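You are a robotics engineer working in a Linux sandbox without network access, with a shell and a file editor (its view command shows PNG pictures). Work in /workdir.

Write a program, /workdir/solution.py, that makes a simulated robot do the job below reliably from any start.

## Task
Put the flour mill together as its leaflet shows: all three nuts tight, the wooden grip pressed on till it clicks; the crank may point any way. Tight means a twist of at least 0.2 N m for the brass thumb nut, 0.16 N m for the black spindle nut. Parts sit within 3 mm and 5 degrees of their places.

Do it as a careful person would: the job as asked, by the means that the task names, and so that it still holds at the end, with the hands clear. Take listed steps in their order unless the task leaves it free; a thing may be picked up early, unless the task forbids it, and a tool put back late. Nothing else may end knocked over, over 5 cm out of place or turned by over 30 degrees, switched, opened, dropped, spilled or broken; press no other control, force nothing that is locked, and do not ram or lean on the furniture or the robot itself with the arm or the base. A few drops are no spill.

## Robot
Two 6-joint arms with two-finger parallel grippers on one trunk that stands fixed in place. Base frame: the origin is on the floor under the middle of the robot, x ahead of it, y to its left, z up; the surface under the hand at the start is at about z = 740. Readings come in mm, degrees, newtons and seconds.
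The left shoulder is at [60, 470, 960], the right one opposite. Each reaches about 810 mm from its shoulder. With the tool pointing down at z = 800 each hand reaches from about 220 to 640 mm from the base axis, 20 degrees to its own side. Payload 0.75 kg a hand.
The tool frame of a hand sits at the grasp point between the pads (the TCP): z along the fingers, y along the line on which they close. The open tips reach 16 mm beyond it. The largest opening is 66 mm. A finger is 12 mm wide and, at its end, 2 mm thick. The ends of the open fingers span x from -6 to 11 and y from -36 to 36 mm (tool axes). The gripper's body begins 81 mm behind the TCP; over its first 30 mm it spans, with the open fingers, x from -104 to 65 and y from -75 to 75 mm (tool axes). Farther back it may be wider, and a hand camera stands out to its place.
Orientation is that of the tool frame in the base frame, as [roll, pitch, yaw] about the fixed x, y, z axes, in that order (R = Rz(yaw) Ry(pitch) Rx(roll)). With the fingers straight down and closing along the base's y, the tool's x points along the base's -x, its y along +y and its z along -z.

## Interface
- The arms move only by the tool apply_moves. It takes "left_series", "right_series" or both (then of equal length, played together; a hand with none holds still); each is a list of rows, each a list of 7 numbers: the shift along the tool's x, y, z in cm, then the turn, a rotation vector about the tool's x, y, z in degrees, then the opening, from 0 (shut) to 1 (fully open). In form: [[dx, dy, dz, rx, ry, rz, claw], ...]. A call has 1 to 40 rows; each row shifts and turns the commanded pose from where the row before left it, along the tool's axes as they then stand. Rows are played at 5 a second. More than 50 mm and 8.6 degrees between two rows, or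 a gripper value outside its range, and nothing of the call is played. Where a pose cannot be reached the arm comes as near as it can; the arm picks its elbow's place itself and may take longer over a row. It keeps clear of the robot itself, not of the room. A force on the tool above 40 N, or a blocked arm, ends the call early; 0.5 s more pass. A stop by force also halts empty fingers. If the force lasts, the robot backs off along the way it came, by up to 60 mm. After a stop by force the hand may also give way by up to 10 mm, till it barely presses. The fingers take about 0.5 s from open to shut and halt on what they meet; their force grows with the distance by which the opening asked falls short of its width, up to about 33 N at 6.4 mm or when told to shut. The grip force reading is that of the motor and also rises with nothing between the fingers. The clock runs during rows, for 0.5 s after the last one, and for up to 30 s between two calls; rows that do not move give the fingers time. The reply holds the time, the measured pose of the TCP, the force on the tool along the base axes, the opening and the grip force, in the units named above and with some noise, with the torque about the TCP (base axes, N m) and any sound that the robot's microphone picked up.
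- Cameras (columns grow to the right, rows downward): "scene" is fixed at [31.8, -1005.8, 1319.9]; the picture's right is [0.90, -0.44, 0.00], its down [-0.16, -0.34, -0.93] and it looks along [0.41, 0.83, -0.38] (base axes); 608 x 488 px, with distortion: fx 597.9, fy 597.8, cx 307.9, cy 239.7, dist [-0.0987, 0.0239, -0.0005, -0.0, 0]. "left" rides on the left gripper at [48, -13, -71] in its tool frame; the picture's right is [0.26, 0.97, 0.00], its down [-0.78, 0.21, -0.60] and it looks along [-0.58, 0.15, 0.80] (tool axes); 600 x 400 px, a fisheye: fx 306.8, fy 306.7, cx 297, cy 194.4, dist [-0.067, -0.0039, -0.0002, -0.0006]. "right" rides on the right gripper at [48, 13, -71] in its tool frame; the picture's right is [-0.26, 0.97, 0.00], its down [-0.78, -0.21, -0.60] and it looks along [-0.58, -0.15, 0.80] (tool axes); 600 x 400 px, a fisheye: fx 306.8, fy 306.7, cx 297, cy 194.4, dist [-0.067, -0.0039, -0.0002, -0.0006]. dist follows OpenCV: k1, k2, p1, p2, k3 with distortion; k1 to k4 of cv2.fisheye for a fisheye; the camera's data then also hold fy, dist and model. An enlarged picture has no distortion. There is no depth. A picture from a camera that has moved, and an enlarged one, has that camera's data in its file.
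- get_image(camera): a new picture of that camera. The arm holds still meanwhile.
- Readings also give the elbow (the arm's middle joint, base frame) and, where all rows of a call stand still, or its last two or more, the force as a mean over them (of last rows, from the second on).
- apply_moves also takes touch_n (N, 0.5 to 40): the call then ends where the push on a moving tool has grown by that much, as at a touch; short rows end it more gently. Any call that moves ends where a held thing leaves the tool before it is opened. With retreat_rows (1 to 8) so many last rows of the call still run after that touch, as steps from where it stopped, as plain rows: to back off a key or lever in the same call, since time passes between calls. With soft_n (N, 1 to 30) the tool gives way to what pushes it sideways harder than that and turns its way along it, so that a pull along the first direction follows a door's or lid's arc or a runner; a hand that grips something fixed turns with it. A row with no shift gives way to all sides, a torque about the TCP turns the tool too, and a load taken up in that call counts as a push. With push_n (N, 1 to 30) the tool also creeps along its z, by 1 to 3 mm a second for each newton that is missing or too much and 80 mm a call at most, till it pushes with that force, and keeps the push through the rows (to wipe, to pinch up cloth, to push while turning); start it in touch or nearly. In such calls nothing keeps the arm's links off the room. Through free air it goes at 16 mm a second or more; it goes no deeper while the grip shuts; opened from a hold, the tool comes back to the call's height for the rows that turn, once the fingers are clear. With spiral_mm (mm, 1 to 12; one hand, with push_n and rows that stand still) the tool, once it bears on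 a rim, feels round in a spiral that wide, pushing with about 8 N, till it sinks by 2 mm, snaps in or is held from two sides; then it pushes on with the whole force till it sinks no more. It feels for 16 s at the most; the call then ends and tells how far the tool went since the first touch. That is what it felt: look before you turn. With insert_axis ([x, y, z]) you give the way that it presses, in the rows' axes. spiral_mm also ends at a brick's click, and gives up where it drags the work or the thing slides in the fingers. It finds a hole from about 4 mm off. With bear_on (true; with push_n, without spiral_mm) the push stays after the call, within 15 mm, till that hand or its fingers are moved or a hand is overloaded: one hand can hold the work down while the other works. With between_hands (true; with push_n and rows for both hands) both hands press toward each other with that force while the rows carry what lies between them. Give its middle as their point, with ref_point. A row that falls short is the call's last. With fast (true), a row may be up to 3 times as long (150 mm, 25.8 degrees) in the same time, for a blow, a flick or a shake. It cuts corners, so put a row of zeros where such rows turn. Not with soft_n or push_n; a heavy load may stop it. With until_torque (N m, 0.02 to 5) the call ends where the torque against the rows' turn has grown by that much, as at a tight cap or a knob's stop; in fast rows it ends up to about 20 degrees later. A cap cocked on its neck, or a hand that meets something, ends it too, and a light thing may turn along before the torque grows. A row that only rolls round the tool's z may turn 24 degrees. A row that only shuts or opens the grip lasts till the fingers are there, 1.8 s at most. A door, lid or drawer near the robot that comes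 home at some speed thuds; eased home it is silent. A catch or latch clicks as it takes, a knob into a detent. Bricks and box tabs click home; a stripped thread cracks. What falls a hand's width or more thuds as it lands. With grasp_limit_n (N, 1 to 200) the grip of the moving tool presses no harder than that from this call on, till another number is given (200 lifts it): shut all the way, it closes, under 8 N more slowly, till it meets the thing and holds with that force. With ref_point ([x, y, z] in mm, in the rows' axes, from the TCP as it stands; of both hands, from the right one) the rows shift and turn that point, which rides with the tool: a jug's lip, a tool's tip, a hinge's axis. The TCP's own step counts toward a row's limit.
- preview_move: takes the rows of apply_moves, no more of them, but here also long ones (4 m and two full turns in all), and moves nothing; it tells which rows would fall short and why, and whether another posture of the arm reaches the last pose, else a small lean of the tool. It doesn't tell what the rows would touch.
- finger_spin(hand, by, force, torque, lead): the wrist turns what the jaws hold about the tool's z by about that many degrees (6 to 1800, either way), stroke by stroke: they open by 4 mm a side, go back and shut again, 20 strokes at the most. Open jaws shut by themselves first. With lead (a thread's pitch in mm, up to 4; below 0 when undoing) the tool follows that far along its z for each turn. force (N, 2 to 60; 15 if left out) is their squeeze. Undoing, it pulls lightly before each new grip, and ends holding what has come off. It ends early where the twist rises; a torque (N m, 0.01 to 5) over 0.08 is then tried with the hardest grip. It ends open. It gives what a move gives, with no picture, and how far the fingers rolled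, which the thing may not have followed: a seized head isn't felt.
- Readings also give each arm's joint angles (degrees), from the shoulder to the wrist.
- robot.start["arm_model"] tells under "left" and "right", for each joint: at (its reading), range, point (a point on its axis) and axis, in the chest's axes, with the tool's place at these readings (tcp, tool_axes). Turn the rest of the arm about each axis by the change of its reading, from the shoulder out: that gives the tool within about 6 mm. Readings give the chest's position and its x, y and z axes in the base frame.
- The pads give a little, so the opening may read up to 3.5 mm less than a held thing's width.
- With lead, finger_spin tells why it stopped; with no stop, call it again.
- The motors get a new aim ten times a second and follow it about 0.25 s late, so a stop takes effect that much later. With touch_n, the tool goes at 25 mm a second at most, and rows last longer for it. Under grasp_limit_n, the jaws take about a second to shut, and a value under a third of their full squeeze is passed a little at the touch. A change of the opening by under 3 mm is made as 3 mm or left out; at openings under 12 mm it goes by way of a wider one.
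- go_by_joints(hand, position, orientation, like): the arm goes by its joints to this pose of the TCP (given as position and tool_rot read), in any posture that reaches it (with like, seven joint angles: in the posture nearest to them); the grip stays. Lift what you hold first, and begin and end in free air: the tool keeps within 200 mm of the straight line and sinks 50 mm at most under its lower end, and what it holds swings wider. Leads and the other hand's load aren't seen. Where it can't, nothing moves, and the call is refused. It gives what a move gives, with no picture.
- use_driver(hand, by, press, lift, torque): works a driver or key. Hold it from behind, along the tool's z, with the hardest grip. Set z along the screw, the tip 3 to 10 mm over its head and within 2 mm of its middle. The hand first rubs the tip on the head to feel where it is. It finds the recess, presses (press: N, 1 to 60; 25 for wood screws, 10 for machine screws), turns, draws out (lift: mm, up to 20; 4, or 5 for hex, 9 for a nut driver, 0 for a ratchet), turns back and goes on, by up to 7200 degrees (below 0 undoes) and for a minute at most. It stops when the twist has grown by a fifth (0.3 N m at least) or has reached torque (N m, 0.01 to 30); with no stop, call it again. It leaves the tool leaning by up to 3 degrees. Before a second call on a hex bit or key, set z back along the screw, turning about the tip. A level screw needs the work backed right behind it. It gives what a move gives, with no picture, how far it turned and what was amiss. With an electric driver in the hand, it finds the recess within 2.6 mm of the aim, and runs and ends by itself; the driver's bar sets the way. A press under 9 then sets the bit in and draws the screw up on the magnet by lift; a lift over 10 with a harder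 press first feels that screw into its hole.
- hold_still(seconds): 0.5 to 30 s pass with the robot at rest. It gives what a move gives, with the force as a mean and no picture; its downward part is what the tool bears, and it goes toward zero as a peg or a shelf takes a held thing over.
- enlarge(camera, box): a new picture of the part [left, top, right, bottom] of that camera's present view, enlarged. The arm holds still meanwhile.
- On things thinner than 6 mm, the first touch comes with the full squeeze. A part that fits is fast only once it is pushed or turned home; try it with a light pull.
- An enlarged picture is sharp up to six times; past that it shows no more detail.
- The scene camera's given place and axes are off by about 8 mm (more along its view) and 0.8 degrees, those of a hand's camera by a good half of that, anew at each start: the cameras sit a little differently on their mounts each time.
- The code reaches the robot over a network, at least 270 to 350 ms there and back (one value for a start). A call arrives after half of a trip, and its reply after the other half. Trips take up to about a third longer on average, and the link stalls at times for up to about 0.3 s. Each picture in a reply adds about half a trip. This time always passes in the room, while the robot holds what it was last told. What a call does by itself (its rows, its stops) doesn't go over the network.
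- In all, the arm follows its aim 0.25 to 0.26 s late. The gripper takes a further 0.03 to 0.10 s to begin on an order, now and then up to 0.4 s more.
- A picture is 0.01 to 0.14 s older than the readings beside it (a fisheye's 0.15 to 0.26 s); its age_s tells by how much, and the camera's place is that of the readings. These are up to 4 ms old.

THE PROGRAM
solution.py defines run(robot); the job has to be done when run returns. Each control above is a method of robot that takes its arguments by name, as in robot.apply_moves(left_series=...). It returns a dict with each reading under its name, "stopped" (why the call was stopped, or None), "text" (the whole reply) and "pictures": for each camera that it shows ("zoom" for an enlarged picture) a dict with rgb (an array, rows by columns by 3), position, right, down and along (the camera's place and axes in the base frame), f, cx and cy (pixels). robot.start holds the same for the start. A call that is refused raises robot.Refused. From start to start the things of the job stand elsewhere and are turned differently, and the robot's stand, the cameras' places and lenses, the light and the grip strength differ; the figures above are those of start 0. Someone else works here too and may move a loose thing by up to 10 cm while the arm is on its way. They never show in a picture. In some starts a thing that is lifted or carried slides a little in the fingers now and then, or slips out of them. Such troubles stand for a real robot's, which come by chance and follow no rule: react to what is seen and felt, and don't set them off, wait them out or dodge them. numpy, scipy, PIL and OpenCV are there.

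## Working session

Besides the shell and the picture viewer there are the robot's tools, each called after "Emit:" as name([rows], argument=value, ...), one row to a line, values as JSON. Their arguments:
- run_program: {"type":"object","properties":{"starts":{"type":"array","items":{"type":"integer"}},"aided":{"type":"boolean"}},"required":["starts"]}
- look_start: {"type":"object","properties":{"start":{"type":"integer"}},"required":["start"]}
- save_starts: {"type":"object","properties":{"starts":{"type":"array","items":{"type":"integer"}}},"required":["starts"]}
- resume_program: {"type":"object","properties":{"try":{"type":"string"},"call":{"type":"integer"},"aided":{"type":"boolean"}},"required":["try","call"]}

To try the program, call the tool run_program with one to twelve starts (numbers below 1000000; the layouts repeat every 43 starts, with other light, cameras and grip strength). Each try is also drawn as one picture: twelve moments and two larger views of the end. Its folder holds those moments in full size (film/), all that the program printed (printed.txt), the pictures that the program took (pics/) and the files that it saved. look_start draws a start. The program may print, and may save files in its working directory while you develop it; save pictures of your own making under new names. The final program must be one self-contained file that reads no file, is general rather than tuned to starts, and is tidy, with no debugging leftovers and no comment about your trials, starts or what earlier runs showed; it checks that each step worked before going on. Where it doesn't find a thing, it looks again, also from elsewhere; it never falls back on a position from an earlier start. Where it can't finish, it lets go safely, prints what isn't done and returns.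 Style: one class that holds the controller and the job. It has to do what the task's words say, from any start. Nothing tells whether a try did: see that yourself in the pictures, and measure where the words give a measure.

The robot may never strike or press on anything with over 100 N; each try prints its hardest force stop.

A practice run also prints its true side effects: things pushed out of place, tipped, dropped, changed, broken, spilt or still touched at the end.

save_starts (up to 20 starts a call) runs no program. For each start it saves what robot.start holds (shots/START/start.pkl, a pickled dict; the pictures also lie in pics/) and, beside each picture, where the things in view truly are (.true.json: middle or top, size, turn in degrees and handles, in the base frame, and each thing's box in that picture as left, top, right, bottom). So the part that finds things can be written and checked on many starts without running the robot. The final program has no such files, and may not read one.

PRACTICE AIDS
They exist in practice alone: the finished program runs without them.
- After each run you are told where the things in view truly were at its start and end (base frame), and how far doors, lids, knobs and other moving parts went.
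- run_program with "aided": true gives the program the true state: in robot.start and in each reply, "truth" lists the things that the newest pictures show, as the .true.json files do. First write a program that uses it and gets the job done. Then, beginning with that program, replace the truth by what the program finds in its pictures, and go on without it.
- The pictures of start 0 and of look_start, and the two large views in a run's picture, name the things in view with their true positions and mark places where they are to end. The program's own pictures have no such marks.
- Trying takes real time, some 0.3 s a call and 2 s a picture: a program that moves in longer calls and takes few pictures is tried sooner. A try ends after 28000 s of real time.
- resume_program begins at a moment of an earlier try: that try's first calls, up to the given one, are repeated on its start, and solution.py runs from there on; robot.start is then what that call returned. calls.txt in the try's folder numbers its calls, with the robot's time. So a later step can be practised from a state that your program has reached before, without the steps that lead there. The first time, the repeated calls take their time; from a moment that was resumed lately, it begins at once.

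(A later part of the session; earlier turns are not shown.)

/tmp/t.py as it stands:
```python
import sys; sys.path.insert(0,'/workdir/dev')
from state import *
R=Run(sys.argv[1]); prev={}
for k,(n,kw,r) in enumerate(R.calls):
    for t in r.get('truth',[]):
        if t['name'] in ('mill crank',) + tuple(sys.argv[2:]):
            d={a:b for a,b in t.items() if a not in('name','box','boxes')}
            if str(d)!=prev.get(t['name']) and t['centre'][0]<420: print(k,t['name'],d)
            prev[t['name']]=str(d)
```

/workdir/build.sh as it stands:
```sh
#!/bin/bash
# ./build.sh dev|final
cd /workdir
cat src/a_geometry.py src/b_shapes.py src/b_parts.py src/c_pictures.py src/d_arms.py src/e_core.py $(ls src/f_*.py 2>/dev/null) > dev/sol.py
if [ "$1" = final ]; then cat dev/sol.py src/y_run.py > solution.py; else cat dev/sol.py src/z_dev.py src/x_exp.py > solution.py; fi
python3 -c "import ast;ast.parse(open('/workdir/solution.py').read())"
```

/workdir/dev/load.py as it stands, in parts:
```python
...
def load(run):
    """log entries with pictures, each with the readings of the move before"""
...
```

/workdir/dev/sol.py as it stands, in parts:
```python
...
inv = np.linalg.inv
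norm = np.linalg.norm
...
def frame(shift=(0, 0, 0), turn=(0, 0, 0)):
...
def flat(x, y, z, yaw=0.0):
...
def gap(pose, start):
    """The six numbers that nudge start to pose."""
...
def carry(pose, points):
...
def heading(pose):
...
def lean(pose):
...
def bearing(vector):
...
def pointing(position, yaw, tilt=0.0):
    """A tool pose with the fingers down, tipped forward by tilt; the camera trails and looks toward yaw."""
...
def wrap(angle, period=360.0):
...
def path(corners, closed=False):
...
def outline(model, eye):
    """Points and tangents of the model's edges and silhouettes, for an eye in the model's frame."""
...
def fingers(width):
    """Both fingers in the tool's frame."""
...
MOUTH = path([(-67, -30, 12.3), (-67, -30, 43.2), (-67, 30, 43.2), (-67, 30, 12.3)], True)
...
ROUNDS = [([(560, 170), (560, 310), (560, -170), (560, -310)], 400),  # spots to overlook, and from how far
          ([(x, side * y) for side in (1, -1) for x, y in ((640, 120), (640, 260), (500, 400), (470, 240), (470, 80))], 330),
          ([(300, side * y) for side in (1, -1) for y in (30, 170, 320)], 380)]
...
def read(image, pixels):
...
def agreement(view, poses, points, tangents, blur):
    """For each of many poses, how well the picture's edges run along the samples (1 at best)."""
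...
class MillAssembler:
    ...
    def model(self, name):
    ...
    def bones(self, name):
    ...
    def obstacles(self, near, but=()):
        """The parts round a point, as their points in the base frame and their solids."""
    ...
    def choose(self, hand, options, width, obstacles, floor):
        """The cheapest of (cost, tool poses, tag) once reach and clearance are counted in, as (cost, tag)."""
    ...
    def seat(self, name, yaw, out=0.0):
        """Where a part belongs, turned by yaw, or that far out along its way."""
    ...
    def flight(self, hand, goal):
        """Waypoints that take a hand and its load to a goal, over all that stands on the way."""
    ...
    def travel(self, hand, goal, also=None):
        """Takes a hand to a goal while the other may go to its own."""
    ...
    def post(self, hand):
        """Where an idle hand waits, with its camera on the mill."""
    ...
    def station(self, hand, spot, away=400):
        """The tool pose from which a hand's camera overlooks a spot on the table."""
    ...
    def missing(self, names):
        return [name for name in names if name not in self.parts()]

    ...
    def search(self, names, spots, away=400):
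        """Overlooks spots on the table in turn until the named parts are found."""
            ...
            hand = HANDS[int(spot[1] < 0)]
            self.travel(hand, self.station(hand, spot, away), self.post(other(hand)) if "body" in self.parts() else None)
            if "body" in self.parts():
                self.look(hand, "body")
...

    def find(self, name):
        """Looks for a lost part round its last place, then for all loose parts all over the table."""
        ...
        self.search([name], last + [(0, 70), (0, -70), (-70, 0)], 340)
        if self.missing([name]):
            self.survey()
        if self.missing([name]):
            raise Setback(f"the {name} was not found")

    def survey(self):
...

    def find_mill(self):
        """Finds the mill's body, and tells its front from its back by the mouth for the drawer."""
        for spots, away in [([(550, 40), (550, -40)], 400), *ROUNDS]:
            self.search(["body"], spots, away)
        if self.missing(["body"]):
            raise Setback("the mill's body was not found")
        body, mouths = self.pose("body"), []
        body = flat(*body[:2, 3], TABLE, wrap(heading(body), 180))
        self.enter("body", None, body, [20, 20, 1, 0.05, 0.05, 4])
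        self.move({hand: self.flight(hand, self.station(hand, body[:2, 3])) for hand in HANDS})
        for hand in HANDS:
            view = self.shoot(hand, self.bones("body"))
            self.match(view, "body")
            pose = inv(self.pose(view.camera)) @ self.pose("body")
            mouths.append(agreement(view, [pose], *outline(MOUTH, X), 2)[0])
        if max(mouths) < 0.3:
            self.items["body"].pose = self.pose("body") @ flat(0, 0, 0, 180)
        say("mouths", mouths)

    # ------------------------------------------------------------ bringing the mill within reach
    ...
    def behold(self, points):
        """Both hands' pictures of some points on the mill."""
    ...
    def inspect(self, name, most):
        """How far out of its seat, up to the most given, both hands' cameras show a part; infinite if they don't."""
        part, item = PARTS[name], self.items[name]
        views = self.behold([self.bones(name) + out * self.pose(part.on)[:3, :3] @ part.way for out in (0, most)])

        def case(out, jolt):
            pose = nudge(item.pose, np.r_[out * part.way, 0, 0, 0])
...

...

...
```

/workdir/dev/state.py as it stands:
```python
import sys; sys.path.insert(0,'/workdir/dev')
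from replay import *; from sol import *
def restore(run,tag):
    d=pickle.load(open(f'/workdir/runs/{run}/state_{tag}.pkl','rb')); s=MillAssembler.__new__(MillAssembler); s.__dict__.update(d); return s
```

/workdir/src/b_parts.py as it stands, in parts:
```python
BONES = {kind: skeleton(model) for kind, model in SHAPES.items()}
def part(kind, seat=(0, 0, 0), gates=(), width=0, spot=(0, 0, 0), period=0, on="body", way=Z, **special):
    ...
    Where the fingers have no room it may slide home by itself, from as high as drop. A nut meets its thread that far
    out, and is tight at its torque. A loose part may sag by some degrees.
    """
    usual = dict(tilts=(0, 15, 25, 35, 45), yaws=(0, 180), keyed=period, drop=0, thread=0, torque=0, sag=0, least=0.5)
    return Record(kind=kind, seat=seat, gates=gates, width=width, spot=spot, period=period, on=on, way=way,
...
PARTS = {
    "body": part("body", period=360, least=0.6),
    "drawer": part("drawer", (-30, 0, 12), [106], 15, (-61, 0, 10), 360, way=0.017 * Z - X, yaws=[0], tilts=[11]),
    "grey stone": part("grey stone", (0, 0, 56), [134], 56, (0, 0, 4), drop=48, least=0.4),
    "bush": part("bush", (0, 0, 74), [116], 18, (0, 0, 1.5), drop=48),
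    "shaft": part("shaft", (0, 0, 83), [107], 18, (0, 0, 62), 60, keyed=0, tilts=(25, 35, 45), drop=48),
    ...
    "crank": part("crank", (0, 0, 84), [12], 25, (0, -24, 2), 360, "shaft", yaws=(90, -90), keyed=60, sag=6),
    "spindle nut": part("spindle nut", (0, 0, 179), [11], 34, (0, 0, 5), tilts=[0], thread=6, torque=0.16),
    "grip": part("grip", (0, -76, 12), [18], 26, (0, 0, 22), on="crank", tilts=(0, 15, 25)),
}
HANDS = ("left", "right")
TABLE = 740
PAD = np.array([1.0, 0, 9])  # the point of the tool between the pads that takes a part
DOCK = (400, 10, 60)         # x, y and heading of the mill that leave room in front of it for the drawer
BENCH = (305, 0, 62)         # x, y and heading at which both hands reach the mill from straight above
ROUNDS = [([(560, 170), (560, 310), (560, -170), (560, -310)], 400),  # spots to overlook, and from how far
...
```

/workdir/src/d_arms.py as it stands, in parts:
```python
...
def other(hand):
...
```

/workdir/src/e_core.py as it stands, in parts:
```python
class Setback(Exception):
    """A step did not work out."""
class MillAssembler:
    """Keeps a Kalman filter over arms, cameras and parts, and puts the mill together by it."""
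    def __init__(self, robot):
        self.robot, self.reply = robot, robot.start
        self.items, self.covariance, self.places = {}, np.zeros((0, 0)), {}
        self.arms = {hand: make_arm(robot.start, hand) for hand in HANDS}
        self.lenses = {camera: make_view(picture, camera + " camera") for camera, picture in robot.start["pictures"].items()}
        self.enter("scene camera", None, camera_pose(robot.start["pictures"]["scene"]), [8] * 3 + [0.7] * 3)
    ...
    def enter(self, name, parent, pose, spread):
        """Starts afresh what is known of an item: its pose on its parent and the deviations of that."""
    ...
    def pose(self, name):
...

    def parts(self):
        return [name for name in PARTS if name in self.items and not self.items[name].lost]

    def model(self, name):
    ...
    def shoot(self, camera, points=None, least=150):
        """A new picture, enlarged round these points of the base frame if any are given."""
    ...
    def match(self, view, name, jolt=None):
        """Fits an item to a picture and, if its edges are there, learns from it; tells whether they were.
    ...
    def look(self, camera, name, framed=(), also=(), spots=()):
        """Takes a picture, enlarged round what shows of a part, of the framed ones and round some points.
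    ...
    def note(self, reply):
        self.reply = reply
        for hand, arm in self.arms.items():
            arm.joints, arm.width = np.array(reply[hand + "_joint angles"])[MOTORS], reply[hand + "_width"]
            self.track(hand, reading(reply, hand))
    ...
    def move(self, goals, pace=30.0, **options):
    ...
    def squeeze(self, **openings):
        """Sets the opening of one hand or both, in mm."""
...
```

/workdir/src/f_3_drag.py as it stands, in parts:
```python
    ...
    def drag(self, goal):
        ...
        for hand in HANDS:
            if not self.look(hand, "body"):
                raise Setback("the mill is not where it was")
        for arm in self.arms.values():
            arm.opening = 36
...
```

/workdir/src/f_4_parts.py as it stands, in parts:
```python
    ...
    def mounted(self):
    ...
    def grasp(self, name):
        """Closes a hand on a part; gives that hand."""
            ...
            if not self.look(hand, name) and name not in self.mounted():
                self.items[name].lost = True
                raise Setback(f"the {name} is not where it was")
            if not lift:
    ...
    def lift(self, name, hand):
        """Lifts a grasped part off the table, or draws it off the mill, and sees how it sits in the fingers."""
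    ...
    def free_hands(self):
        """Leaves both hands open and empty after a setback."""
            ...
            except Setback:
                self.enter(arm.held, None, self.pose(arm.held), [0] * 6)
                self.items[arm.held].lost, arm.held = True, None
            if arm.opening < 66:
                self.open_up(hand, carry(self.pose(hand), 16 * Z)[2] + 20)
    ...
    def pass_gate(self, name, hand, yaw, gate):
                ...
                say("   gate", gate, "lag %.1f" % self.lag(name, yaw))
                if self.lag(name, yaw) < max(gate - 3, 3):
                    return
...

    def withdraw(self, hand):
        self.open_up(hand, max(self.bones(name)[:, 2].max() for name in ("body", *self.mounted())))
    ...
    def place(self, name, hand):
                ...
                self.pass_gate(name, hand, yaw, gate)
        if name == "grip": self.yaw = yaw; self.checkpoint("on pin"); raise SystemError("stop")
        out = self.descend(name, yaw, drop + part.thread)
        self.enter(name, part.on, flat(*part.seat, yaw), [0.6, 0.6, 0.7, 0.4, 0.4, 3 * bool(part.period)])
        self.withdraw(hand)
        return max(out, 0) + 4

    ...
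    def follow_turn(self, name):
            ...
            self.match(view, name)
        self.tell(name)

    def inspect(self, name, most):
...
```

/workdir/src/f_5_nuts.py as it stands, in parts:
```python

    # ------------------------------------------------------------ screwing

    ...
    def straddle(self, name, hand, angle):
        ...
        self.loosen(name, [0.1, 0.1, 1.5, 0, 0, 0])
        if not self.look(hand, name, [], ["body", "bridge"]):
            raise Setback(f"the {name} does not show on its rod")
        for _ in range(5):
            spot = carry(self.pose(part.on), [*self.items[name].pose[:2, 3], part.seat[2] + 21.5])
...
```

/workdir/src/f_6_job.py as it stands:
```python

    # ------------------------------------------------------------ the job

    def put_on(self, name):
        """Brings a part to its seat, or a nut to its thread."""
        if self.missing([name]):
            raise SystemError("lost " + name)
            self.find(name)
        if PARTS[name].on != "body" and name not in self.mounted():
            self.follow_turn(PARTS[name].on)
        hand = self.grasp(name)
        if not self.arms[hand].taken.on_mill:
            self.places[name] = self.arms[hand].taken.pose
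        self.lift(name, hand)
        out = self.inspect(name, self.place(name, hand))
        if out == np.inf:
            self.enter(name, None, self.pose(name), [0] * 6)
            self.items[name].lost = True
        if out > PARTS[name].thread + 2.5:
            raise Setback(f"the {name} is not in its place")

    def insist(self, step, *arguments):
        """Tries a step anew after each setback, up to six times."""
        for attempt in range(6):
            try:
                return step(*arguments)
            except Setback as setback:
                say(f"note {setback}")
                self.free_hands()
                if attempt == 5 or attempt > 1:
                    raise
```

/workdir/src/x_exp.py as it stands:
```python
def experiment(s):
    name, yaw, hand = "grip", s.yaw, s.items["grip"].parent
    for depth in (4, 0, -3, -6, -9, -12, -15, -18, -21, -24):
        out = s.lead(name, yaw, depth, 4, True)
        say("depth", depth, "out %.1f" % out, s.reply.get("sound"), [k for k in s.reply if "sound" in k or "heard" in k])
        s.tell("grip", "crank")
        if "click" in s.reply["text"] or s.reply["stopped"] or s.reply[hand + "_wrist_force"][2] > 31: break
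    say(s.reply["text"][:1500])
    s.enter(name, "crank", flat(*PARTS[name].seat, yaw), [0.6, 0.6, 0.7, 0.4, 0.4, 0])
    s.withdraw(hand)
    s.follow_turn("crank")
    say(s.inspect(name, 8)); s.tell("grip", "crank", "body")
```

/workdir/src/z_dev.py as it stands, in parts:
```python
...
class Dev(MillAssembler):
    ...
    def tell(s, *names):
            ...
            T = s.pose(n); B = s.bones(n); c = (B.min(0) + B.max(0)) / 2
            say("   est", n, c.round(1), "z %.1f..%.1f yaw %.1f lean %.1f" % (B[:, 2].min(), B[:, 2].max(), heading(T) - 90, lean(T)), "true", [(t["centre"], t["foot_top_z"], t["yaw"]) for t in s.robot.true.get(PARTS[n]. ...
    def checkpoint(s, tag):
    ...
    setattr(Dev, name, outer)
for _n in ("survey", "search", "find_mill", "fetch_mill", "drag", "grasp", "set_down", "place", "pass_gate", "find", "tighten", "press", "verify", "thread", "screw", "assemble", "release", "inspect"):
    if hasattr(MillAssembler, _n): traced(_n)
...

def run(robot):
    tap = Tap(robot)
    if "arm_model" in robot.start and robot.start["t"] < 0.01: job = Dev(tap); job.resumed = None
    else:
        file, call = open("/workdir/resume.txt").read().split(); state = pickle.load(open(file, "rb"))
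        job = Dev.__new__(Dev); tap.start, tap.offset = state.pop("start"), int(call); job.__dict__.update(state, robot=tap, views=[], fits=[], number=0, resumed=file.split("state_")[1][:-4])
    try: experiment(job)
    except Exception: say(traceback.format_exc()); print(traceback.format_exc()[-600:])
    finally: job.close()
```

```bash
cd /workdir
python3 - <<'EOF'
p='src/b_parts.py'; s=open(p).read()
s=s.replace('tilts=[0], thread=6, torque=0.16)','tilts=[0], thread=8.2, torque=0.16)')
s=s.replace('''PAD = np.array([1.0, 0, 9])  # the point of the tool between the pads that takes a part
''','''PAD = np.array([1.0, 0, 9])  # the point of the tool between the pads that takes a part
TIP = np.array([2.5, 0, 16])  # the middle of the shut fingers' ends
''')
open(p,'w').write(s)

p='src/e_core.py'; s=open(p).read()
s=s.replace('''        self.items, self.covariance, self.places = {}, np.zeros((0, 0)), {}
''','''        self.items, self.covariance, self.places = {}, np.zeros((0, 0)), {}
        self.seated, self.done, self.clicked = set(), [], False
''')
s=s.replace('''    def parts(self):
        return [name for name in PARTS if name in self.items and not self.items[name].lost]
''','''    def lose(self, name):
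        """Notes that a part is no longer where it was last seen."""
        self.enter(name, None, self.pose(name), [0] * 6)
        self.items[name].lost = True
        self.seated.discard(name)

    def known(self, name):
        return name is None or name in self.items and not self.items[name].lost and self.known(self.items[name].parent)

    def parts(self):
        return [name for name in PARTS if self.known(name)]
''')
s=s.replace('''        self.reply = reply
        for hand''','''        self.reply = reply
        self.clicked |= any(sound in str(reply.get("heard")) for sound in ("snap", "click"))
        for hand''')
open(p,'w').write(s)

p='src/f_4_parts.py'; s=open(p).read()
s=s.replace('''                self.items[name].lost = True
                raise Setback(f"the {name} is not where it was")''','''                self.lose(name)
                raise Setback(f"the {name} is not where it was")''')
s=s.replace('''                self.enter(arm.held, None, self.pose(arm.held), [0] * 6)
                self.items[arm.held].lost, arm.held = True, None
''','''                self.lose(arm.held)
                arm.held = None
''')
s=s.replace("if self.lag(name, yaw) < max(gate - 3, 3):","if self.lag(name, yaw) < max(gate - 3, 3, PARTS[name].thread + 1.4):")
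s=s.replace('''        if name == "grip": self.yaw = yaw; self.checkpoint("on pin"); raise SystemError("stop")
''','')
s=s.replace('''        self.enter(name, part.on, flat(*part.seat, yaw), [0.6, 0.6, 0.7, 0.4, 0.4, 3 * bool(part.period)])
        self.withdraw(hand)
''','''        self.enter_seated(name, yaw)
        self.withdraw(hand)
''')
s=s.replace('''    def withdraw(self, hand):''','''    def enter_seated(self, name, yaw):
        part = PARTS[name]
        self.enter(name, part.on, flat(*part.seat, yaw), [0.6, 0.6, 0.7, 0.4, 0.4, 3 * bool(part.period)])

    def withdraw(self, hand):''')
s=s.replace('''        self.tell(name)
''','''        say("   turn", name, heading(self.pose(name)) - 90, lean(item.pose))
''')
open(p,'w').write(s)

p='src/f_5_nuts.py'; s=open(p).read()
s=s.replace("------------ screwing","------------ screwing and pressing")
s=s.replace('''        if not self.look(hand, name, [], ["body", "bridge"]):
''','''        if not self.look(hand, name, [], ["body", "bridge"]):
            self.lose(name)
''')
s+='''
    def press_home(self, name):
        """Presses on a part's top with the shut fingers, harder step by step, till it clicks."""
        self.follow_turn(PARTS[name].on)
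        height, plans = BONES[PARTS[name].kind][:, 2].max(), []
        top = carry(self.pose(name), height * Z)
        for hand, arm in self.arms.items():
            poses = {tilt: pointing(top, bearing(top - arm.shoulder), tilt) @ frame(-TIP) for tilt in (0, 10, 20)}
            plans.append((*self.choose(hand, [(tilt, [pose], pose) for tilt, pose in poses.items()], 0,
                                       self.obstacles(top, [name]), TABLE), hand))
        _, touch, hand = min(plans, key=lambda plan: plan[0])

        def above(lift):
            return flat(*(carry(self.pose(name), height * Z) - top + lift * Z)) @ touch

        self.travel(hand, above(30), self.post(other(hand)))
        for camera in (hand, other(hand)):
            self.look(camera, name, [PARTS[name].on], ["body", "spindle nut"])
        self.squeeze(**{hand: 0})
        for _ in range(5):
            if norm(gap(self.pose(hand), above(5))[:2]) > 1 or self.pose(hand)[2, 3] > above(12)[2, 3]:
                self.move({hand: [above(5)]}, 8)
        for depth in range(3, 34, 3):
            if self.clicked or not self.move({hand: [above(-depth)]}, 4, rest=2, contact=True):
                break
            if self.reply[hand + "_wrist_force"][2] > 35 or self.pose(hand)[2, 3] < above(-9)[2, 3]:
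                break
        self.move({hand: [above(10)]}, 6)
        self.withdraw(hand)
        self.items[name].pose[2, 3] = PARTS[name].seat[2]
        self.follow_turn(PARTS[name].on)
        if self.inspect(name, 5) > 2.5:
            self.lose(name)
            raise Setback(f"the {name} is not down on its pin")
        if not self.clicked:
            raise Setback(f"the {name} has not clicked")
'''
open(p,'w').write(s)

open('src/f_6_job.py','w').write('''
    # ------------------------------------------------------------ the job

    def check_seat(self, name, most):
        """Notes whether a part, at most that far out, is on its seat, or a nut on its thread."""
        out = self.inspect(name, most)
        if out == np.inf:
            self.lose(name)
        elif out < PARTS[name].thread + 2.5:
            self.seated.add(name)
        return name in self.seated

    def recover(self, name):
        """Looks for a lost part: on its way to the seat if it was last there, then on the table."""
        part = PARTS[name]
        if name in self.items and self.miss(name, 0, 0)[1] < 25:
            self.move({hand: self.flight(hand, self.post(hand)) for hand in HANDS})
            self.enter_seated(name, heading(inv(self.pose(part.on)) @ self.pose(name)))
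            self.check_seat(name, part.gates[0] + 4)
        if not self.known(name):
            self.find(name)

    def put_on(self, name):
        """Brings a part to its seat, or a nut to its thread."""
        if PARTS[name].on != "body" and name not in self.mounted():
            self.follow_turn(PARTS[name].on)
        hand = self.grasp(name)
        if not self.arms[hand].taken.on_mill:
            self.places[name] = self.arms[hand].taken.pose
        self.clicked = False
        self.lift(name, hand)
        if not self.check_seat(name, self.place(name, hand)):
            raise Setback(f"the {name} is not in its place")

    def mount(self, name):
        """Does the leaflet's step for one part."""
        if not self.known(name):
            self.recover(name)
        if name not in self.seated:
            self.put_on(name)
        if PARTS[name].thread:
            self.tighten(name)
        if name == "grip" and not self.clicked:
            self.press_home(name)

    def insist(self, step, *arguments):
        """Tries a step anew after each setback, up to six times."""
        for attempt in range(6):
            try:
                if not self.known("body"):
                    self.find_mill()
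                return step(*arguments)
            except Setback as setback:
                say(f"note {setback}")
                self.free_hands()
                if attempt == 5 or attempt > 3:
                    raise

    def calibrate(self):
        """Learns how each hand's camera sits from the sight of its fingers."""
        self.move({hand: [self.station(hand, np.array([550, y]))] for hand, y in zip(HANDS, (40, -40))})
        for hand in HANDS:
            self.match(self.shoot(hand, carry(self.pose(hand), [(0, -50, 16), (0, 50, 16), (0, 0, -20)])), hand + " fingers")

    def assemble(self):
        self.calibrate()
        self.insist(self.survey)
        self.insist(self.fetch_mill, DOCK)
        for name in list(PARTS)[1:]:
            self.insist(self.mount, name)
            if name == "drawer":
                self.insist(self.fetch_mill, BENCH)
            self.done.append(name)

    def work(self):
        """Does the job, or as much of it as can be done."""
        try:
            self.assemble()
            print("The mill is put together.")
        except Exception as error:
            print(f"Stopped, as {error}. Not done:", ", ".join(name for name in list(PARTS)[1:] if name not in self.done))
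            self.free_hands()
''')
open('src/y_run.py','w').write('''

def run(robot):
    MillAssembler(robot).work()
''')
p='src/f_3_drag.py'; s=open(p).read()
s=s.replace('''            if not self.look(hand, "body"):
''','''            if not self.look(hand, "body"):
                self.lose("body")
''')
open(p,'w').write(s)
EOF
cat src/d_arms.py | sed -n 1,104p
```

```text
# ---------------------------------------------------------------- the arms' kinematics

MOTORS = [0, 1, 3, 4, 5, 6]
SAG = np.array([0, -1.05, -0.45, 0, 0, 0])          # aim less angle of a joint in the middle of its play
PLAY = np.array([0.1, 0.72, 0.3, 0.12, 0.15, 0.15])  # friction holds a joint this far to either side
REACH = 594                                          # from the shoulder to the wrist
WRIST = 200                                          # from the wrist to the TCP
FLAWS = np.array([1, 1, 1, 2.5, 2.5, 2.5, 4, 4, 3, 1, 2, 10, 10] + [0.6] * 3 + [0.12] * 3)
DRIFT = slice(13, 19)


def reading(reply, hand):
    pose = frame(reply[hand + "_position"])
    pose[:3, :3] = Rotation.from_euler("xyz", reply[hand + "_tool_rot"], degrees=True).as_matrix()
    return pose


def make_arm(start, hand):
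    model, chest, tool = start["arm_model"][hand], frame(start["chest position"]), np.eye(4)
    chest[:3, :3] = np.transpose(start["chest axes"])
    tool[:3, :3], tool[:3, 3] = Rotation.from_matrix(np.transpose(model["tool_axes"])).as_matrix(), model["tcp"]
    axes = np.array(model["axis"])[MOTORS] @ chest[:3, :3].T
    pivots, rest = carry(chest, np.array(model["point"])[MOTORS]), np.array(model["at"])[MOTORS]
    return Record(rest=rest, pivots=pivots, axes=axes / norm(axes, axis=1)[:, None], tool=chest @ tool,
                  shoulder=pivots[1], mount=inv(reading(start, hand)) @ camera_pose(start["pictures"][hand]),
                  joints=rest, read=reading(start, hand), slack=np.zeros(6), strain=np.zeros(6),
                  flaws=np.zeros(len(FLAWS)), opening=66.0, width=66.0, held=None)


def forward(arm, joints):
    """The tool's pose as the motors read it, and how each of the arm's flaws nudges it.

    The flaws are the joints' offsets (so the first six columns are the Jacobian), a shift of the arm's foot,
    the give of four joints under weight, and a drift that stands for the rest.
    """
    pose, pivots, axes = np.eye(4), [], []
    for pivot, axis, angle in zip(arm.pivots, arm.axes, joints - arm.rest):
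        pivots.append(carry(pose, pivot))
        axes.append(pose[:3, :3] @ axis)
        turn = frame(turn=axis * angle)
        turn[:3, 3] = pivot - turn[:3, :3] @ pivot
        pose = pose @ turn
    pose, pivots, axes = pose @ arm.tool, np.array(pivots), np.array(axes)
    jacobian = np.vstack([np.radians(np.cross(axes, pose[:3, 3] - pivots)).T, axes.T])
    loads = np.cross(axes, carry(pose, -0.6 * WRIST * Z) - pivots)[:, 2] / 1000
    return pose, np.c_[jacobian, np.eye(6, 3), (jacobian * loads)[:, 1:5], np.eye(6)]


def inverse(arm, goal, joints, flaws):
    for _ in range(20):
        pose, effects = forward(arm, joints)
        step = np.linalg.lstsq(effects[:, :6], gap(goal, nudge(pose, effects @ flaws)), rcond=1e-3)[0]
        joints = joints + step * min(1, 15 / (abs(step).max() + 1e-9))
        if abs(step).max() < 0.005:
            break
    return joints


def overreach(arm, pose):
    """How far the wrist lies beyond the arm's reach, measured level."""
    offset = carry(pose, -WRIST * Z) - arm.shoulder
    return norm(offset[:2]) - np.sqrt(max(REACH ** 2 - offset[2] ** 2, 0))


def wrist_state(arm, pose):
    """By how many degrees the tool has to tip down to keep clear of a straight wrist, and the wrist's roll."""
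    offset = carry(pose, -WRIST * Z) - arm.shoulder
    upper, fore, span = norm(arm.pivots[2] - arm.shoulder), norm(arm.pivots[4] - arm.pivots[2]), norm(offset)
    dip = np.arccos(min((span ** 2 + fore ** 2 - upper ** 2) / (2 * span * fore), 1)) - np.arcsin(offset[2] / span)
    forearm = (flat(0, 0, 0, bearing(offset)) @ frame(turn=(0, np.degrees(dip), 0)))[:3, :3]
    _, aside, up = pose[:3, 2] @ forearm
    hinge = np.cross(forearm[:, 0], pose[:3, 2]) @ pose[:3, :3]
    return np.degrees(0.24 - 3 * aside ** 2 + up), bearing((hinge[1], hinge[0]))


def outward(arm, pose):
    return bearing(pose[:3, 3] - arm.shoulder)


def facing(pose):
    """The yaw of a tool pose, as pointing takes it."""
    return bearing(pose[:3, 1]) - 90


def viewpoint(arm, target, yaw, tilt, away):
    """The tool pose from which the hand's camera looks straight at a target that far away."""
    pose = pointing((0, 0, 0), yaw, tilt)
    pose[:3, 3] = target - carry(pose @ arm.mount, away * Z)
    return pose


def blend(arm, start, goal, share, position):
    """A tool pose at a position, turned part of the way from start to goal; the wrist rolls the way that it can."""
    yaws = [outward(arm, pose) + wrap(facing(pose) - outward(arm, pose)) for pose in (start, goal)]
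    first, last = (flat(0, 0, 0, -yaw) @ pose for pose, yaw in zip((start, goal), yaws))
    pose = flat(0, 0, 0, yaws[0] + share * (yaws[1] - yaws[0])) @ frame(turn=share * gap(last, first)[3:]) @ first
    pose[:3, 3] = position
    return pose


def other(hand):
    return HANDS[hand == "left"]
```

```bash
cd /workdir && python3 - <<'EOF'
p='src/f_2_find.py'; s=open(p).read()
old=s[s.index('    def find_mill(self):'):]
new='''    def find_mill(self):
        """Finds the mill's body; its front is the side with the drawer's mouth, or the one that was so before."""
        former = self.pose("body") if "body" in self.items else None
        x, y = (550, 0) if former is None else former[:2, 3]
        for spots, away in [([(x, y + 40), (x, y - 40)], 400), *ROUNDS]:
            self.search(["body"], spots, away)
        if not self.known("body"):
            raise Setback("the mill's body was not found")
        body, ahead, mouths = self.pose("body"), 0 if former is None else heading(former), []
        self.enter("body", None, flat(*body[:2, 3], TABLE, ahead + wrap(heading(body) - ahead, 180)), [20, 20, 1, 0.05, 0.05, 4])
        self.move({hand: self.flight(hand, self.station(hand, body[:2, 3])) for hand in HANDS})
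        for hand in HANDS:
            view = self.shoot(hand, self.bones("body"))
            self.match(view, "body")
            mouths.append(agreement(view, [inv(self.pose(view.camera)) @ self.pose("body")], *outline(MOUTH, X), 2)[0])
        if former is None and max(mouths) < 0.3:
            self.items["body"].pose = self.pose("body") @ flat(0, 0, 0, 180)
        say("mouths", mouths)
'''
s=s.replace(old,new)
s=s.replace("return [name for name in names if name not in self.parts()]","return [name for name in names if not self.known(name)]")
s=s.replace('if "body" in self.parts() else None)','if self.known("body") else None)').replace('if "body" in self.parts():','if self.known("body"):')
s=s.replace('''        if self.missing([name]):
            self.survey()
        if self.missing([name]):''','''        if not self.known(name):
            self.survey()
        if not self.known(name):''')
open(p,'w').write(s)
p='src/f_4_parts.py'; s=open(p).read()
s=s.replace('''        part, item = PARTS[name], self.items[name]
        views = self.behold(''','''        part, item = PARTS[name], self.items[name]
        if part.on == "crank":
            self.follow_turn("crank")
        views = self.behold(''')
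open(p,'w').write(s)
p='src/f_5_nuts.py'; s=open(p).read()
s=s.replace('''        self.follow_turn(PARTS[name].on)
        height''','''        height''').replace('''        self.follow_turn(PARTS[name].on)
        if self.inspect''','''        if self.inspect''')
open(p,'w').write(s)
open('src/x_exp.py','w').write('''def experiment(s):
    mount, fetch = s.mount, s.fetch_mill
    if not s.resumed:
        s.calibrate()
        s.insist(s.survey)
        for n in s.parts():
            T = s.pose(n); B = s.bones(n); c = (B.min(0) + B.max(0)) / 2
            ts = [t for t in s.robot.start.get("truth", []) if NAMES.get(t["name"]) == PARTS[n].kind]
            e = min([norm(c[:2] - t["centre"][:2]) for t in ts] + [999])
            if ts and e > 14: say("note survey", n, c.round(), "off by %.0f" % e)
        say("note missing", s.missing(PARTS))
        s.checkpoint("survey")
    if "drawer" not in s.seated: s.insist(s.fetch_mill, DOCK); s.tell("body"); s.checkpoint("body")
    for n in list(PARTS)[1:]:
        if n in s.done: continue
        s.insist(s.mount, n)
        s.tell(n)
        if n == "drawer": s.insist(s.fetch_mill, BENCH); s.tell(n, "body")
        s.done.append(n)
        s.checkpoint(n)
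    s.tell("crank"); print("all done")
''')
p='src/z_dev.py'; s=open(p).read()
s=s.replace('"press", "verify"','"press_home", "recover", "verify"')
s=s.replace('[(t["centre"], t["foot_top_z"], t["yaw"])','[(t["centre"], t["foot_top_z"], t["yaw"], t.get("tilt"))')
s=s.replace('print(traceback.format_exc()[-600:])','print(traceback.format_exc().strip().split("\\n")[-1][-200:])')
s=s.replace('job = Dev.__new__(Dev);','job = Dev.__new__(Dev); job.clicked = False;')
open(p,'w').write(s)
EOF
./build.sh dev; cat dev/brief.sh; cat dev/fake.py | head -40
python3 - <<'EOF'
import pickle,sys
sys.path.insert(0,'/workdir/dev')
from sol import *
d=pickle.load(open('/workdir/runs/036_start2/state_spindlenut.pkl','rb'))
d['done']=list(PARTS)[1:-1]; d['seated']=set(d['done']); d['clicked']=False
pickle.dump(d,open('/workdir/runs/036_start2/state_spindlenut2.pkl','wb'))
EOF
echo "/workdir/runs/036_start2/state_spindlenut2.pkl 893" > resume.txt
```

```text
#!/bin/bash
grep "^>\|^!\|plan \|inspect \|twists \|gate \|seat \|miss \|  out \|checkpoint\|Error\|apply_moves\|finger_spin\|JLT\|note " /workdir/runs/$1*/log.txt | grep -v "^> inspect" | cut -c1-${2:-130}
"""smoke test with a blind ideal robot"""
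import sys,pickle,os,runpy,numpy as np
sys.path.insert(0,'/workdir/dev')
import sol
class Fake:
    class Refused(Exception): pass
    def __init__(s):
        s.start=pickle.load(open('/workdir/shots/1/start.pkl','rb')); s.arms={h:sol.make_arm(s.start,h) for h in sol.HANDS}; s.cmd={h:a.read for h,a in s.arms.items()}; s.w={h:66 for h in s.arms}
    def apply_moves(s,**k):
        for h in s.arms:
            rows=k.get(h+'_series',[]); assert len(rows)<=40
            for r in rows:
                assert np.linalg.norm(r[:3])<=5 and np.linalg.norm(r[3:6])<=8.6,r
                s.cmd[h]=s.cmd[h]@sol.frame(np.array(r[:3])*10,r[3:6]); a=s.arms[h]; a.joints=sol.inverse(a,s.cmd[h],a.joints,0*sol.FLAWS); s.w[h]=r[6]*66
        r=dict(s.start,text='',stopped=None)
        for h in s.arms:
            r[h+'_position']=s.cmd[h][:3,3]; r[h+'_tool_rot']=sol.Rotation.from_matrix(s.cmd[h][:3,:3]).as_euler('xyz',degrees=True); r[h+'_joint angles']=np.insert(s.arms[h].joints,2,0); r[h+'_width']=s.w[h]
            print(h,r[h+'_position'].round(1),r[h+'_joint angles'].round(1),len(k.get(h+'_series',[])))
        return r
    def get_image(s,camera,box=None):
        p=dict(s.start['pictures'][camera])
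        if camera!='scene':
            T=s.cmd[camera]@s.arms[camera].mount; p.update(position=T[:3,3],right=T[:3,0],down=T[:3,1],along=T[:3,2])
        print(camera,box)
        return dict(pictures={'zoom' if box else camera:p},text='',stopped=None)
    enlarge=get_image
os.makedirs('/tmp/fake',exist_ok=True); os.chdir('/tmp/fake')
runpy.run_path('/workdir/solution.py')['run'](Fake()); print(open('log.txt').read()[-3000:])
```

Emit:
resume_program(try="036_start2", call=893, aided=true)

```text
start 2: the program ran to its end; ended at 1745 s after 51 calls; force stops 2, the hardest at 40 N; side effects: none; picture: runs/038_start2/film.png
truly, at the start (base frame, mm): red mill body middle [536.0, -5.0, 835.0], turned -95.0 degrees; flour drawer middle [500.0, -155.0, 767.0], turned -90.0 degrees; grey millstone middle [431.0, 208.0, 759.0], turned -96.0 degrees; brass bush middle [525.0, 328.0, 754.0], turned -96.0 degrees; drive shaft middle [643.0, 169.0, 798.0], turned -96.0 degrees; beige millstone middle [443.0, 317.0, 760.0], turned -96.0 degrees; wooden stone casing middle [540.0, 193.0, 771.0], turned -96.0 degrees; copper hopper middle [629.0, 298.0, 770.0], turned -96.0 degrees; black pillar middle [677.0, -180.0, 791.0], turned -90.0 degrees; black pillar middle [677.0, -280.0, 791.0], turned -90.0 degrees; red bridge bar middle [620.0, -230.0, 762.0], turned -90.0 degrees; mill crank middle [558.0, -278.0, 765.0], turned -90.0 degrees; brass thumb nut middle [500.0, -235.0, 757.0], turned -90.0 degrees; brass thumb nut middle [500.0, -305.0, 757.0], turned -90.0 degrees; black spindle nut middle [440.0, -235.0, 758.0], turned -90.0 degrees; wooden crank grip middle [440.0, -305.0, 770.0], turned -90.0 degrees
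truly, at the end (base frame, mm): red mill body middle [304.0, -3.0, 835.0], turned -29.0 degrees; flour drawer middle [288.0, -30.0, 768.0], turned -29.0 degrees; drive shaft middle [304.0, -3.0, 870.0], turned -125.0 degrees; wooden stone casing middle [304.0, -3.0, 816.0], turned -155.0 degrees; copper hopper middle [304.0, -3.0, 854.0], turned -165.0 degrees; black pillar middle [248.0, 28.0, 836.0], turned -48.0 degrees; black pillar middle [360.0, -34.0, 836.0], turned 33.0 degrees; red bridge bar middle [304.0, -3.0, 881.0], turned -29.0 degrees; mill crank middle [282.0, -33.0, 919.0], turned -126.0 degrees; brass thumb nut middle [248.0, 28.0, 892.0], turned -83.0 degrees; brass thumb nut middle [360.0, -34.0, 892.0], turned -137.0 degrees; black spindle nut middle [304.0, -3.0, 927.0], turned -63.0 degrees; wooden crank grip middle [259.0, -65.0, 933.0], turned -46.0 degrees; millstone board middle [542.0, 256.0, 752.0], turned -96.0 degrees; crank board middle [555.0, -230.0, 752.0], turned -90.0 degrees
all done
```

```bash
cd /workdir && grep -v "hidden\|pillar\|thumb nut\|hopper\|bridge\|body \|casing" runs/038_start2/log.txt | sed -n '/pass_gate/,$p' | cut -c1-190 | grep -v "  v0" ; python3 /tmp/t.py 038_start2 "wooden crank grip" | cut -c1-160 | sed "s/'size': \[[^]]*\], //" | tail -8; python3 dev/mont.py /tmp/m.jpg 2 1 $(ls runs/038_start2/v*.jpg | tail -2)
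```

```text
> pass_gate #13 t1677 grip right 18
   #16 right to [258. -66. 973.] err [-0.6  1.4  0.2  0.1  0.1 -0.2] F [-1. -3.  2.] w 24.2
   #19 right to [258. -66. 971.] err [-1.9  1.4 -1.4  0.1  0.2  0.3] F [2. 5. 2.] w 24.2
   #20 right to [258. -66. 971.] err [ 0.4 -1.3 -0.5 -0.2  0.1 -0. ] F [ 1.  4. -2.] w 24.2
   #21 right to [258. -66. 971.] err [-0.3  0.1  0.9 -0.1 -0.2 -0.1] F [ 1.  4. -2.] w 24.2
   miss [0.9  0.14] [-0.14  0.01  0.9  -0.14 -0.22 -0.05]
   #22 right to [259. -66. 961.] err [-0.7  0.9  1.7  0.3 -0.1  0. ] F [-0.  1.  3.] w 24.2 strain [-0.1  0.2  0.1  0.   0.  -0.1]
   gate 18 lag 11.5
   #24 right to [259. -65. 949.] err [-0.5  1.3  1.8  0.2  0.   0. ] F [-4. -6.  5.] w 24.2 strain [-0.2  0.2  0.4  0.  -0.1 -0.1]
   out -0.2036661496419547
   #25 right to [259. -64. 950.] err [0.1 0.  0.1 0.  0.  0. ] F [-2. -6.  3.] w 24.2
   #26 squeeze {'right': 31.2} [(31.2, 0.0)]
   #27 right to [259. -64. 985.] err [-0.5 -0.2  1.4  0.3 -0.2 -0.3] F [ 0.  1. -5.] w 31.2
   #28 squeeze {'right': 66} [(66.0, 0.1)]
   #29 right to [ 180. -167.  977.] err [-0.3  1.1  3.4  1.   0.  -0.1] F [2. 6. 2.] w 66.0
> inspect #29 t1703 grip 4
   turn crank -126.43670755869218 3.62531190831276
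   inspect grip [0.63 0.68 0.58 0.58]
   seat grip [0.07 0.38 1.99] lean 0.4 yaw 80.0
> press_home #33 t1703 grip
   #34 right to [260. -64. 996.] err [-1.5  1.8 -8.6 -0.9  0.2  0. ] F [-4. -8. -2.] w 66.0
   #34 left  to [181. 161. 977.] err [ 0.4 -1.5 -4.   0.6  0.2  0.1] F [-1.  6.  0.] w 66.0
   #37 squeeze {'right': 0} [(0.0, 23.8)]
   #38 right to [259. -64. 971.] err [ 0.  -0.3  2.3  0.2 -0.  -0.1] F [2. 7. 0.] w 0.0
   #39 right to [259. -64. 963.] err [ 0.7  1.2  6.2  0.7 -0.2  0.2] F [-1. -0. 10.] w 0.0 strain [ 0.   0.5  0.5 -0.  -0.2  0. ]
   #40 right to [259. -64. 960.] err [ 0.5  1.8  7.1  1.1 -0.5  0.2] F [ 1.  1. 20.] w 0.0 strain [ 0.   1.2  0.7 -0.1  0.   0.2]
   #41 apply_moves None heard: snap
   #41 right to [259. -64. 957.] err [ 0.   1.2  8.7  0.9 -0.7 -0.2] F [-2. -1. 29.] w 0.0 strain [ 0.   2.1  1.   0.2 -0.1 -0.3]
   #42 right to [259. -64. 976.] err [ 0.5  0.  -4.2 -0.5  0.3  0.1] F [-3. -6. -4.] w 0.0
   #43 right to [260. -64. 972.] err [ 0.1  0.2  0.3  0.1 -0.  -0. ] F [-2. -4. -2.] w 0.0
   #44 squeeze {'right': 7.0} [(5.9, 0.1)]
   #45 right to [260. -63. 992.] err [-0.5 -0.6  2.4  0.3 -0.1  0. ] F [ 0.  0. -4.] w 5.9
   #46 squeeze {'right': 66} [(66.0, 0.1)]
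   #47 right to [ 180. -167.  977.] err [ 0.7  0.8  4.7  0.8  0.1 -0.2] F [3. 6. 1.] w 66.0
> inspect #47 t1737 grip 5
   turn crank -126.33988060710698 3.7860451530586476
   inspect grip [0.59 0.31 0.25 0.57 0.47]
   seat grip [0.07 0.18 0.11] lean 0.3 yaw 80.0
   est grip [258.8 -65.7 931. ] z 912.6..949.3 yaw -46.3 lean 3.6 true [([259.0, -65.0, 933.0], [912.0, 954.0], -46.0, 4)]
checkpoint grip call 944
   est crank [285.3 -30.9 915.8] z 900.5..931.1 yaw -126.3 lean 3.7 true [([282.0, -33.0, 919.0], [900.0, 937.0], -126.0, 4)]
left flaws [-0.57 -0.86  0.69  1.68 -0.36  0.65  0.35  0.89 -1.26 -0.71  0.48  2.7   0.3  -0.38  0.99  0.07 -0.04 -0.05  0.05] mount [ 2.08  0.76  6.61 -0.31  0.15 -0.17]
right flaws [-0.69 -0.38  0.18  2.43  3.47  2.26 10.55 -1.61  1.95 -0.3  -0.18 -7.94  2.67 -0.17 -0.21 -0.04  0.1   0.09  0.08] mount [ 2.03  3.3  -1.68 -0.34 -0.08 -0.2 ]
cpu 28.911157073
39 mill crank {'centre': [283.0, -33.0, 918.0], 'yaw': -126.0, 'tilt': 5, 'foot_top_z': [899.0, 937.0]}
39 wooden crank grip {'centre': [259.0, -65.0, 933.0], 'yaw': -46.0, 'tilt': 3, 'foot_top_z': [912.0, 953.0]}
40 mill crank {'centre': [283.0, -33.0, 917.0], 'yaw': -126.0, 'tilt': 6, 'foot_top_z': [898.0, 937.0]}
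40 wooden crank grip {'centre': [259.0, -64.0, 931.0], 'yaw': -46.0, 'tilt': 2, 'foot_top_z': [910.0, 952.0]}
41 mill crank {'centre': [283.0, -33.0, 917.0], 'yaw': -126.0, 'tilt': 6, 'foot_top_z': [897.0, 937.0]}
41 wooden crank grip {'centre': [259.0, -64.0, 930.0], 'yaw': -46.0, 'tilt': 4, 'foot_top_z': [909.0, 951.0]}
42 mill crank {'centre': [282.0, -33.0, 919.0], 'yaw': -126.0, 'tilt': 4, 'foot_top_z': [900.0, 937.0]}
42 wooden crank grip {'centre': [259.0, -65.0, 933.0], 'yaw': -46.0, 'tilt': 4, 'foot_top_z': [912.0, 954.0]}
```

View /tmp/m.jpg

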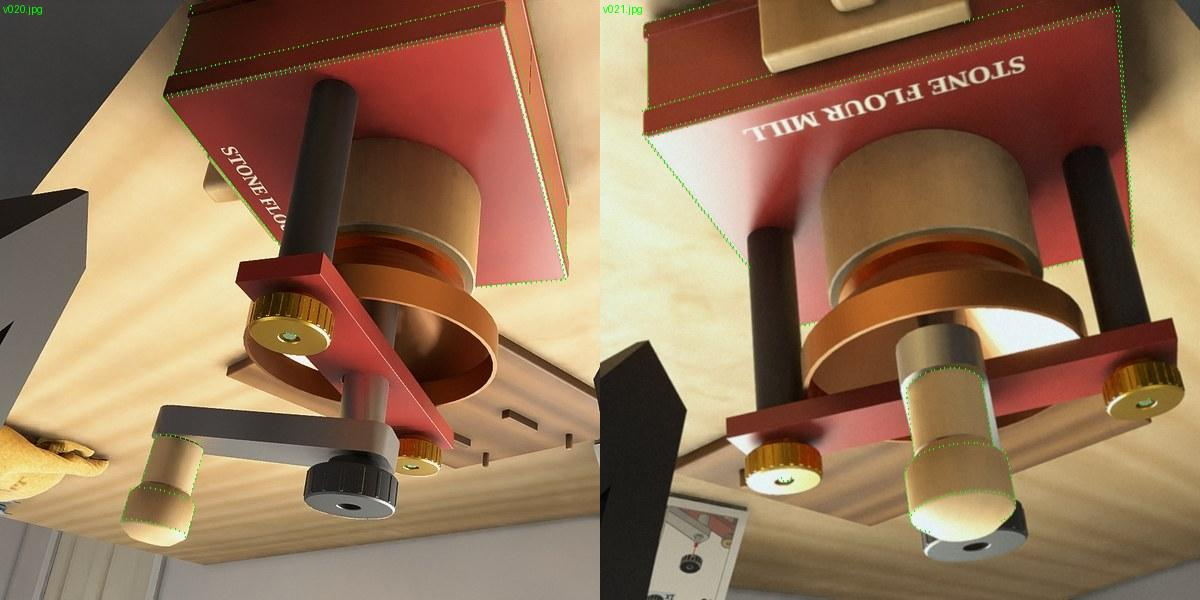

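```bash
cd /workdir && python3 - <<'EOF'
p='src/b_parts.py'; s=open(p).read()
s=s.replace("sag=0, least=0.5)","sag=0, near=2.5, least=0.5)")
s=s.replace('on="crank", tilts=(0, 15, 25)),','on="crank", tilts=(0, 15, 25), near=6, least=0.4),')
s=s.replace("A loose part may sag by some degrees.","A loose part may sag by some degrees. It counts as put on when it is that near,\n    and as seen when the share least of its edges shows.")
open(p,'w').write(s)
p='src/f_6_job.py'; s=open(p).read()
s=s.replace("elif out < PARTS[name].thread + 2.5:","elif out < PARTS[name].thread + PARTS[name].near:")
open(p,'w').write(s)
p='src/f_5_nuts.py'; s=open(p).read()
s=s.replace("height, plans = BONES[PARTS[name].kind][:, 2].max(), []","height, plans = self.model(name).solids[0].outer[-1, 1], []")
s=s.replace("for depth in range(3, 34, 3):","for depth in range(2, 34, 2):").replace('''[2] > 35 or self.pose(hand)[2, 3] < above(-9)[2, 3]:''','''[2] > 35 or self.pose(hand)[2, 3] < above(-14)[2, 3]:''')
open(p,'w').write(s)
EOF
./build.sh dev
```

```text
(no output)
```

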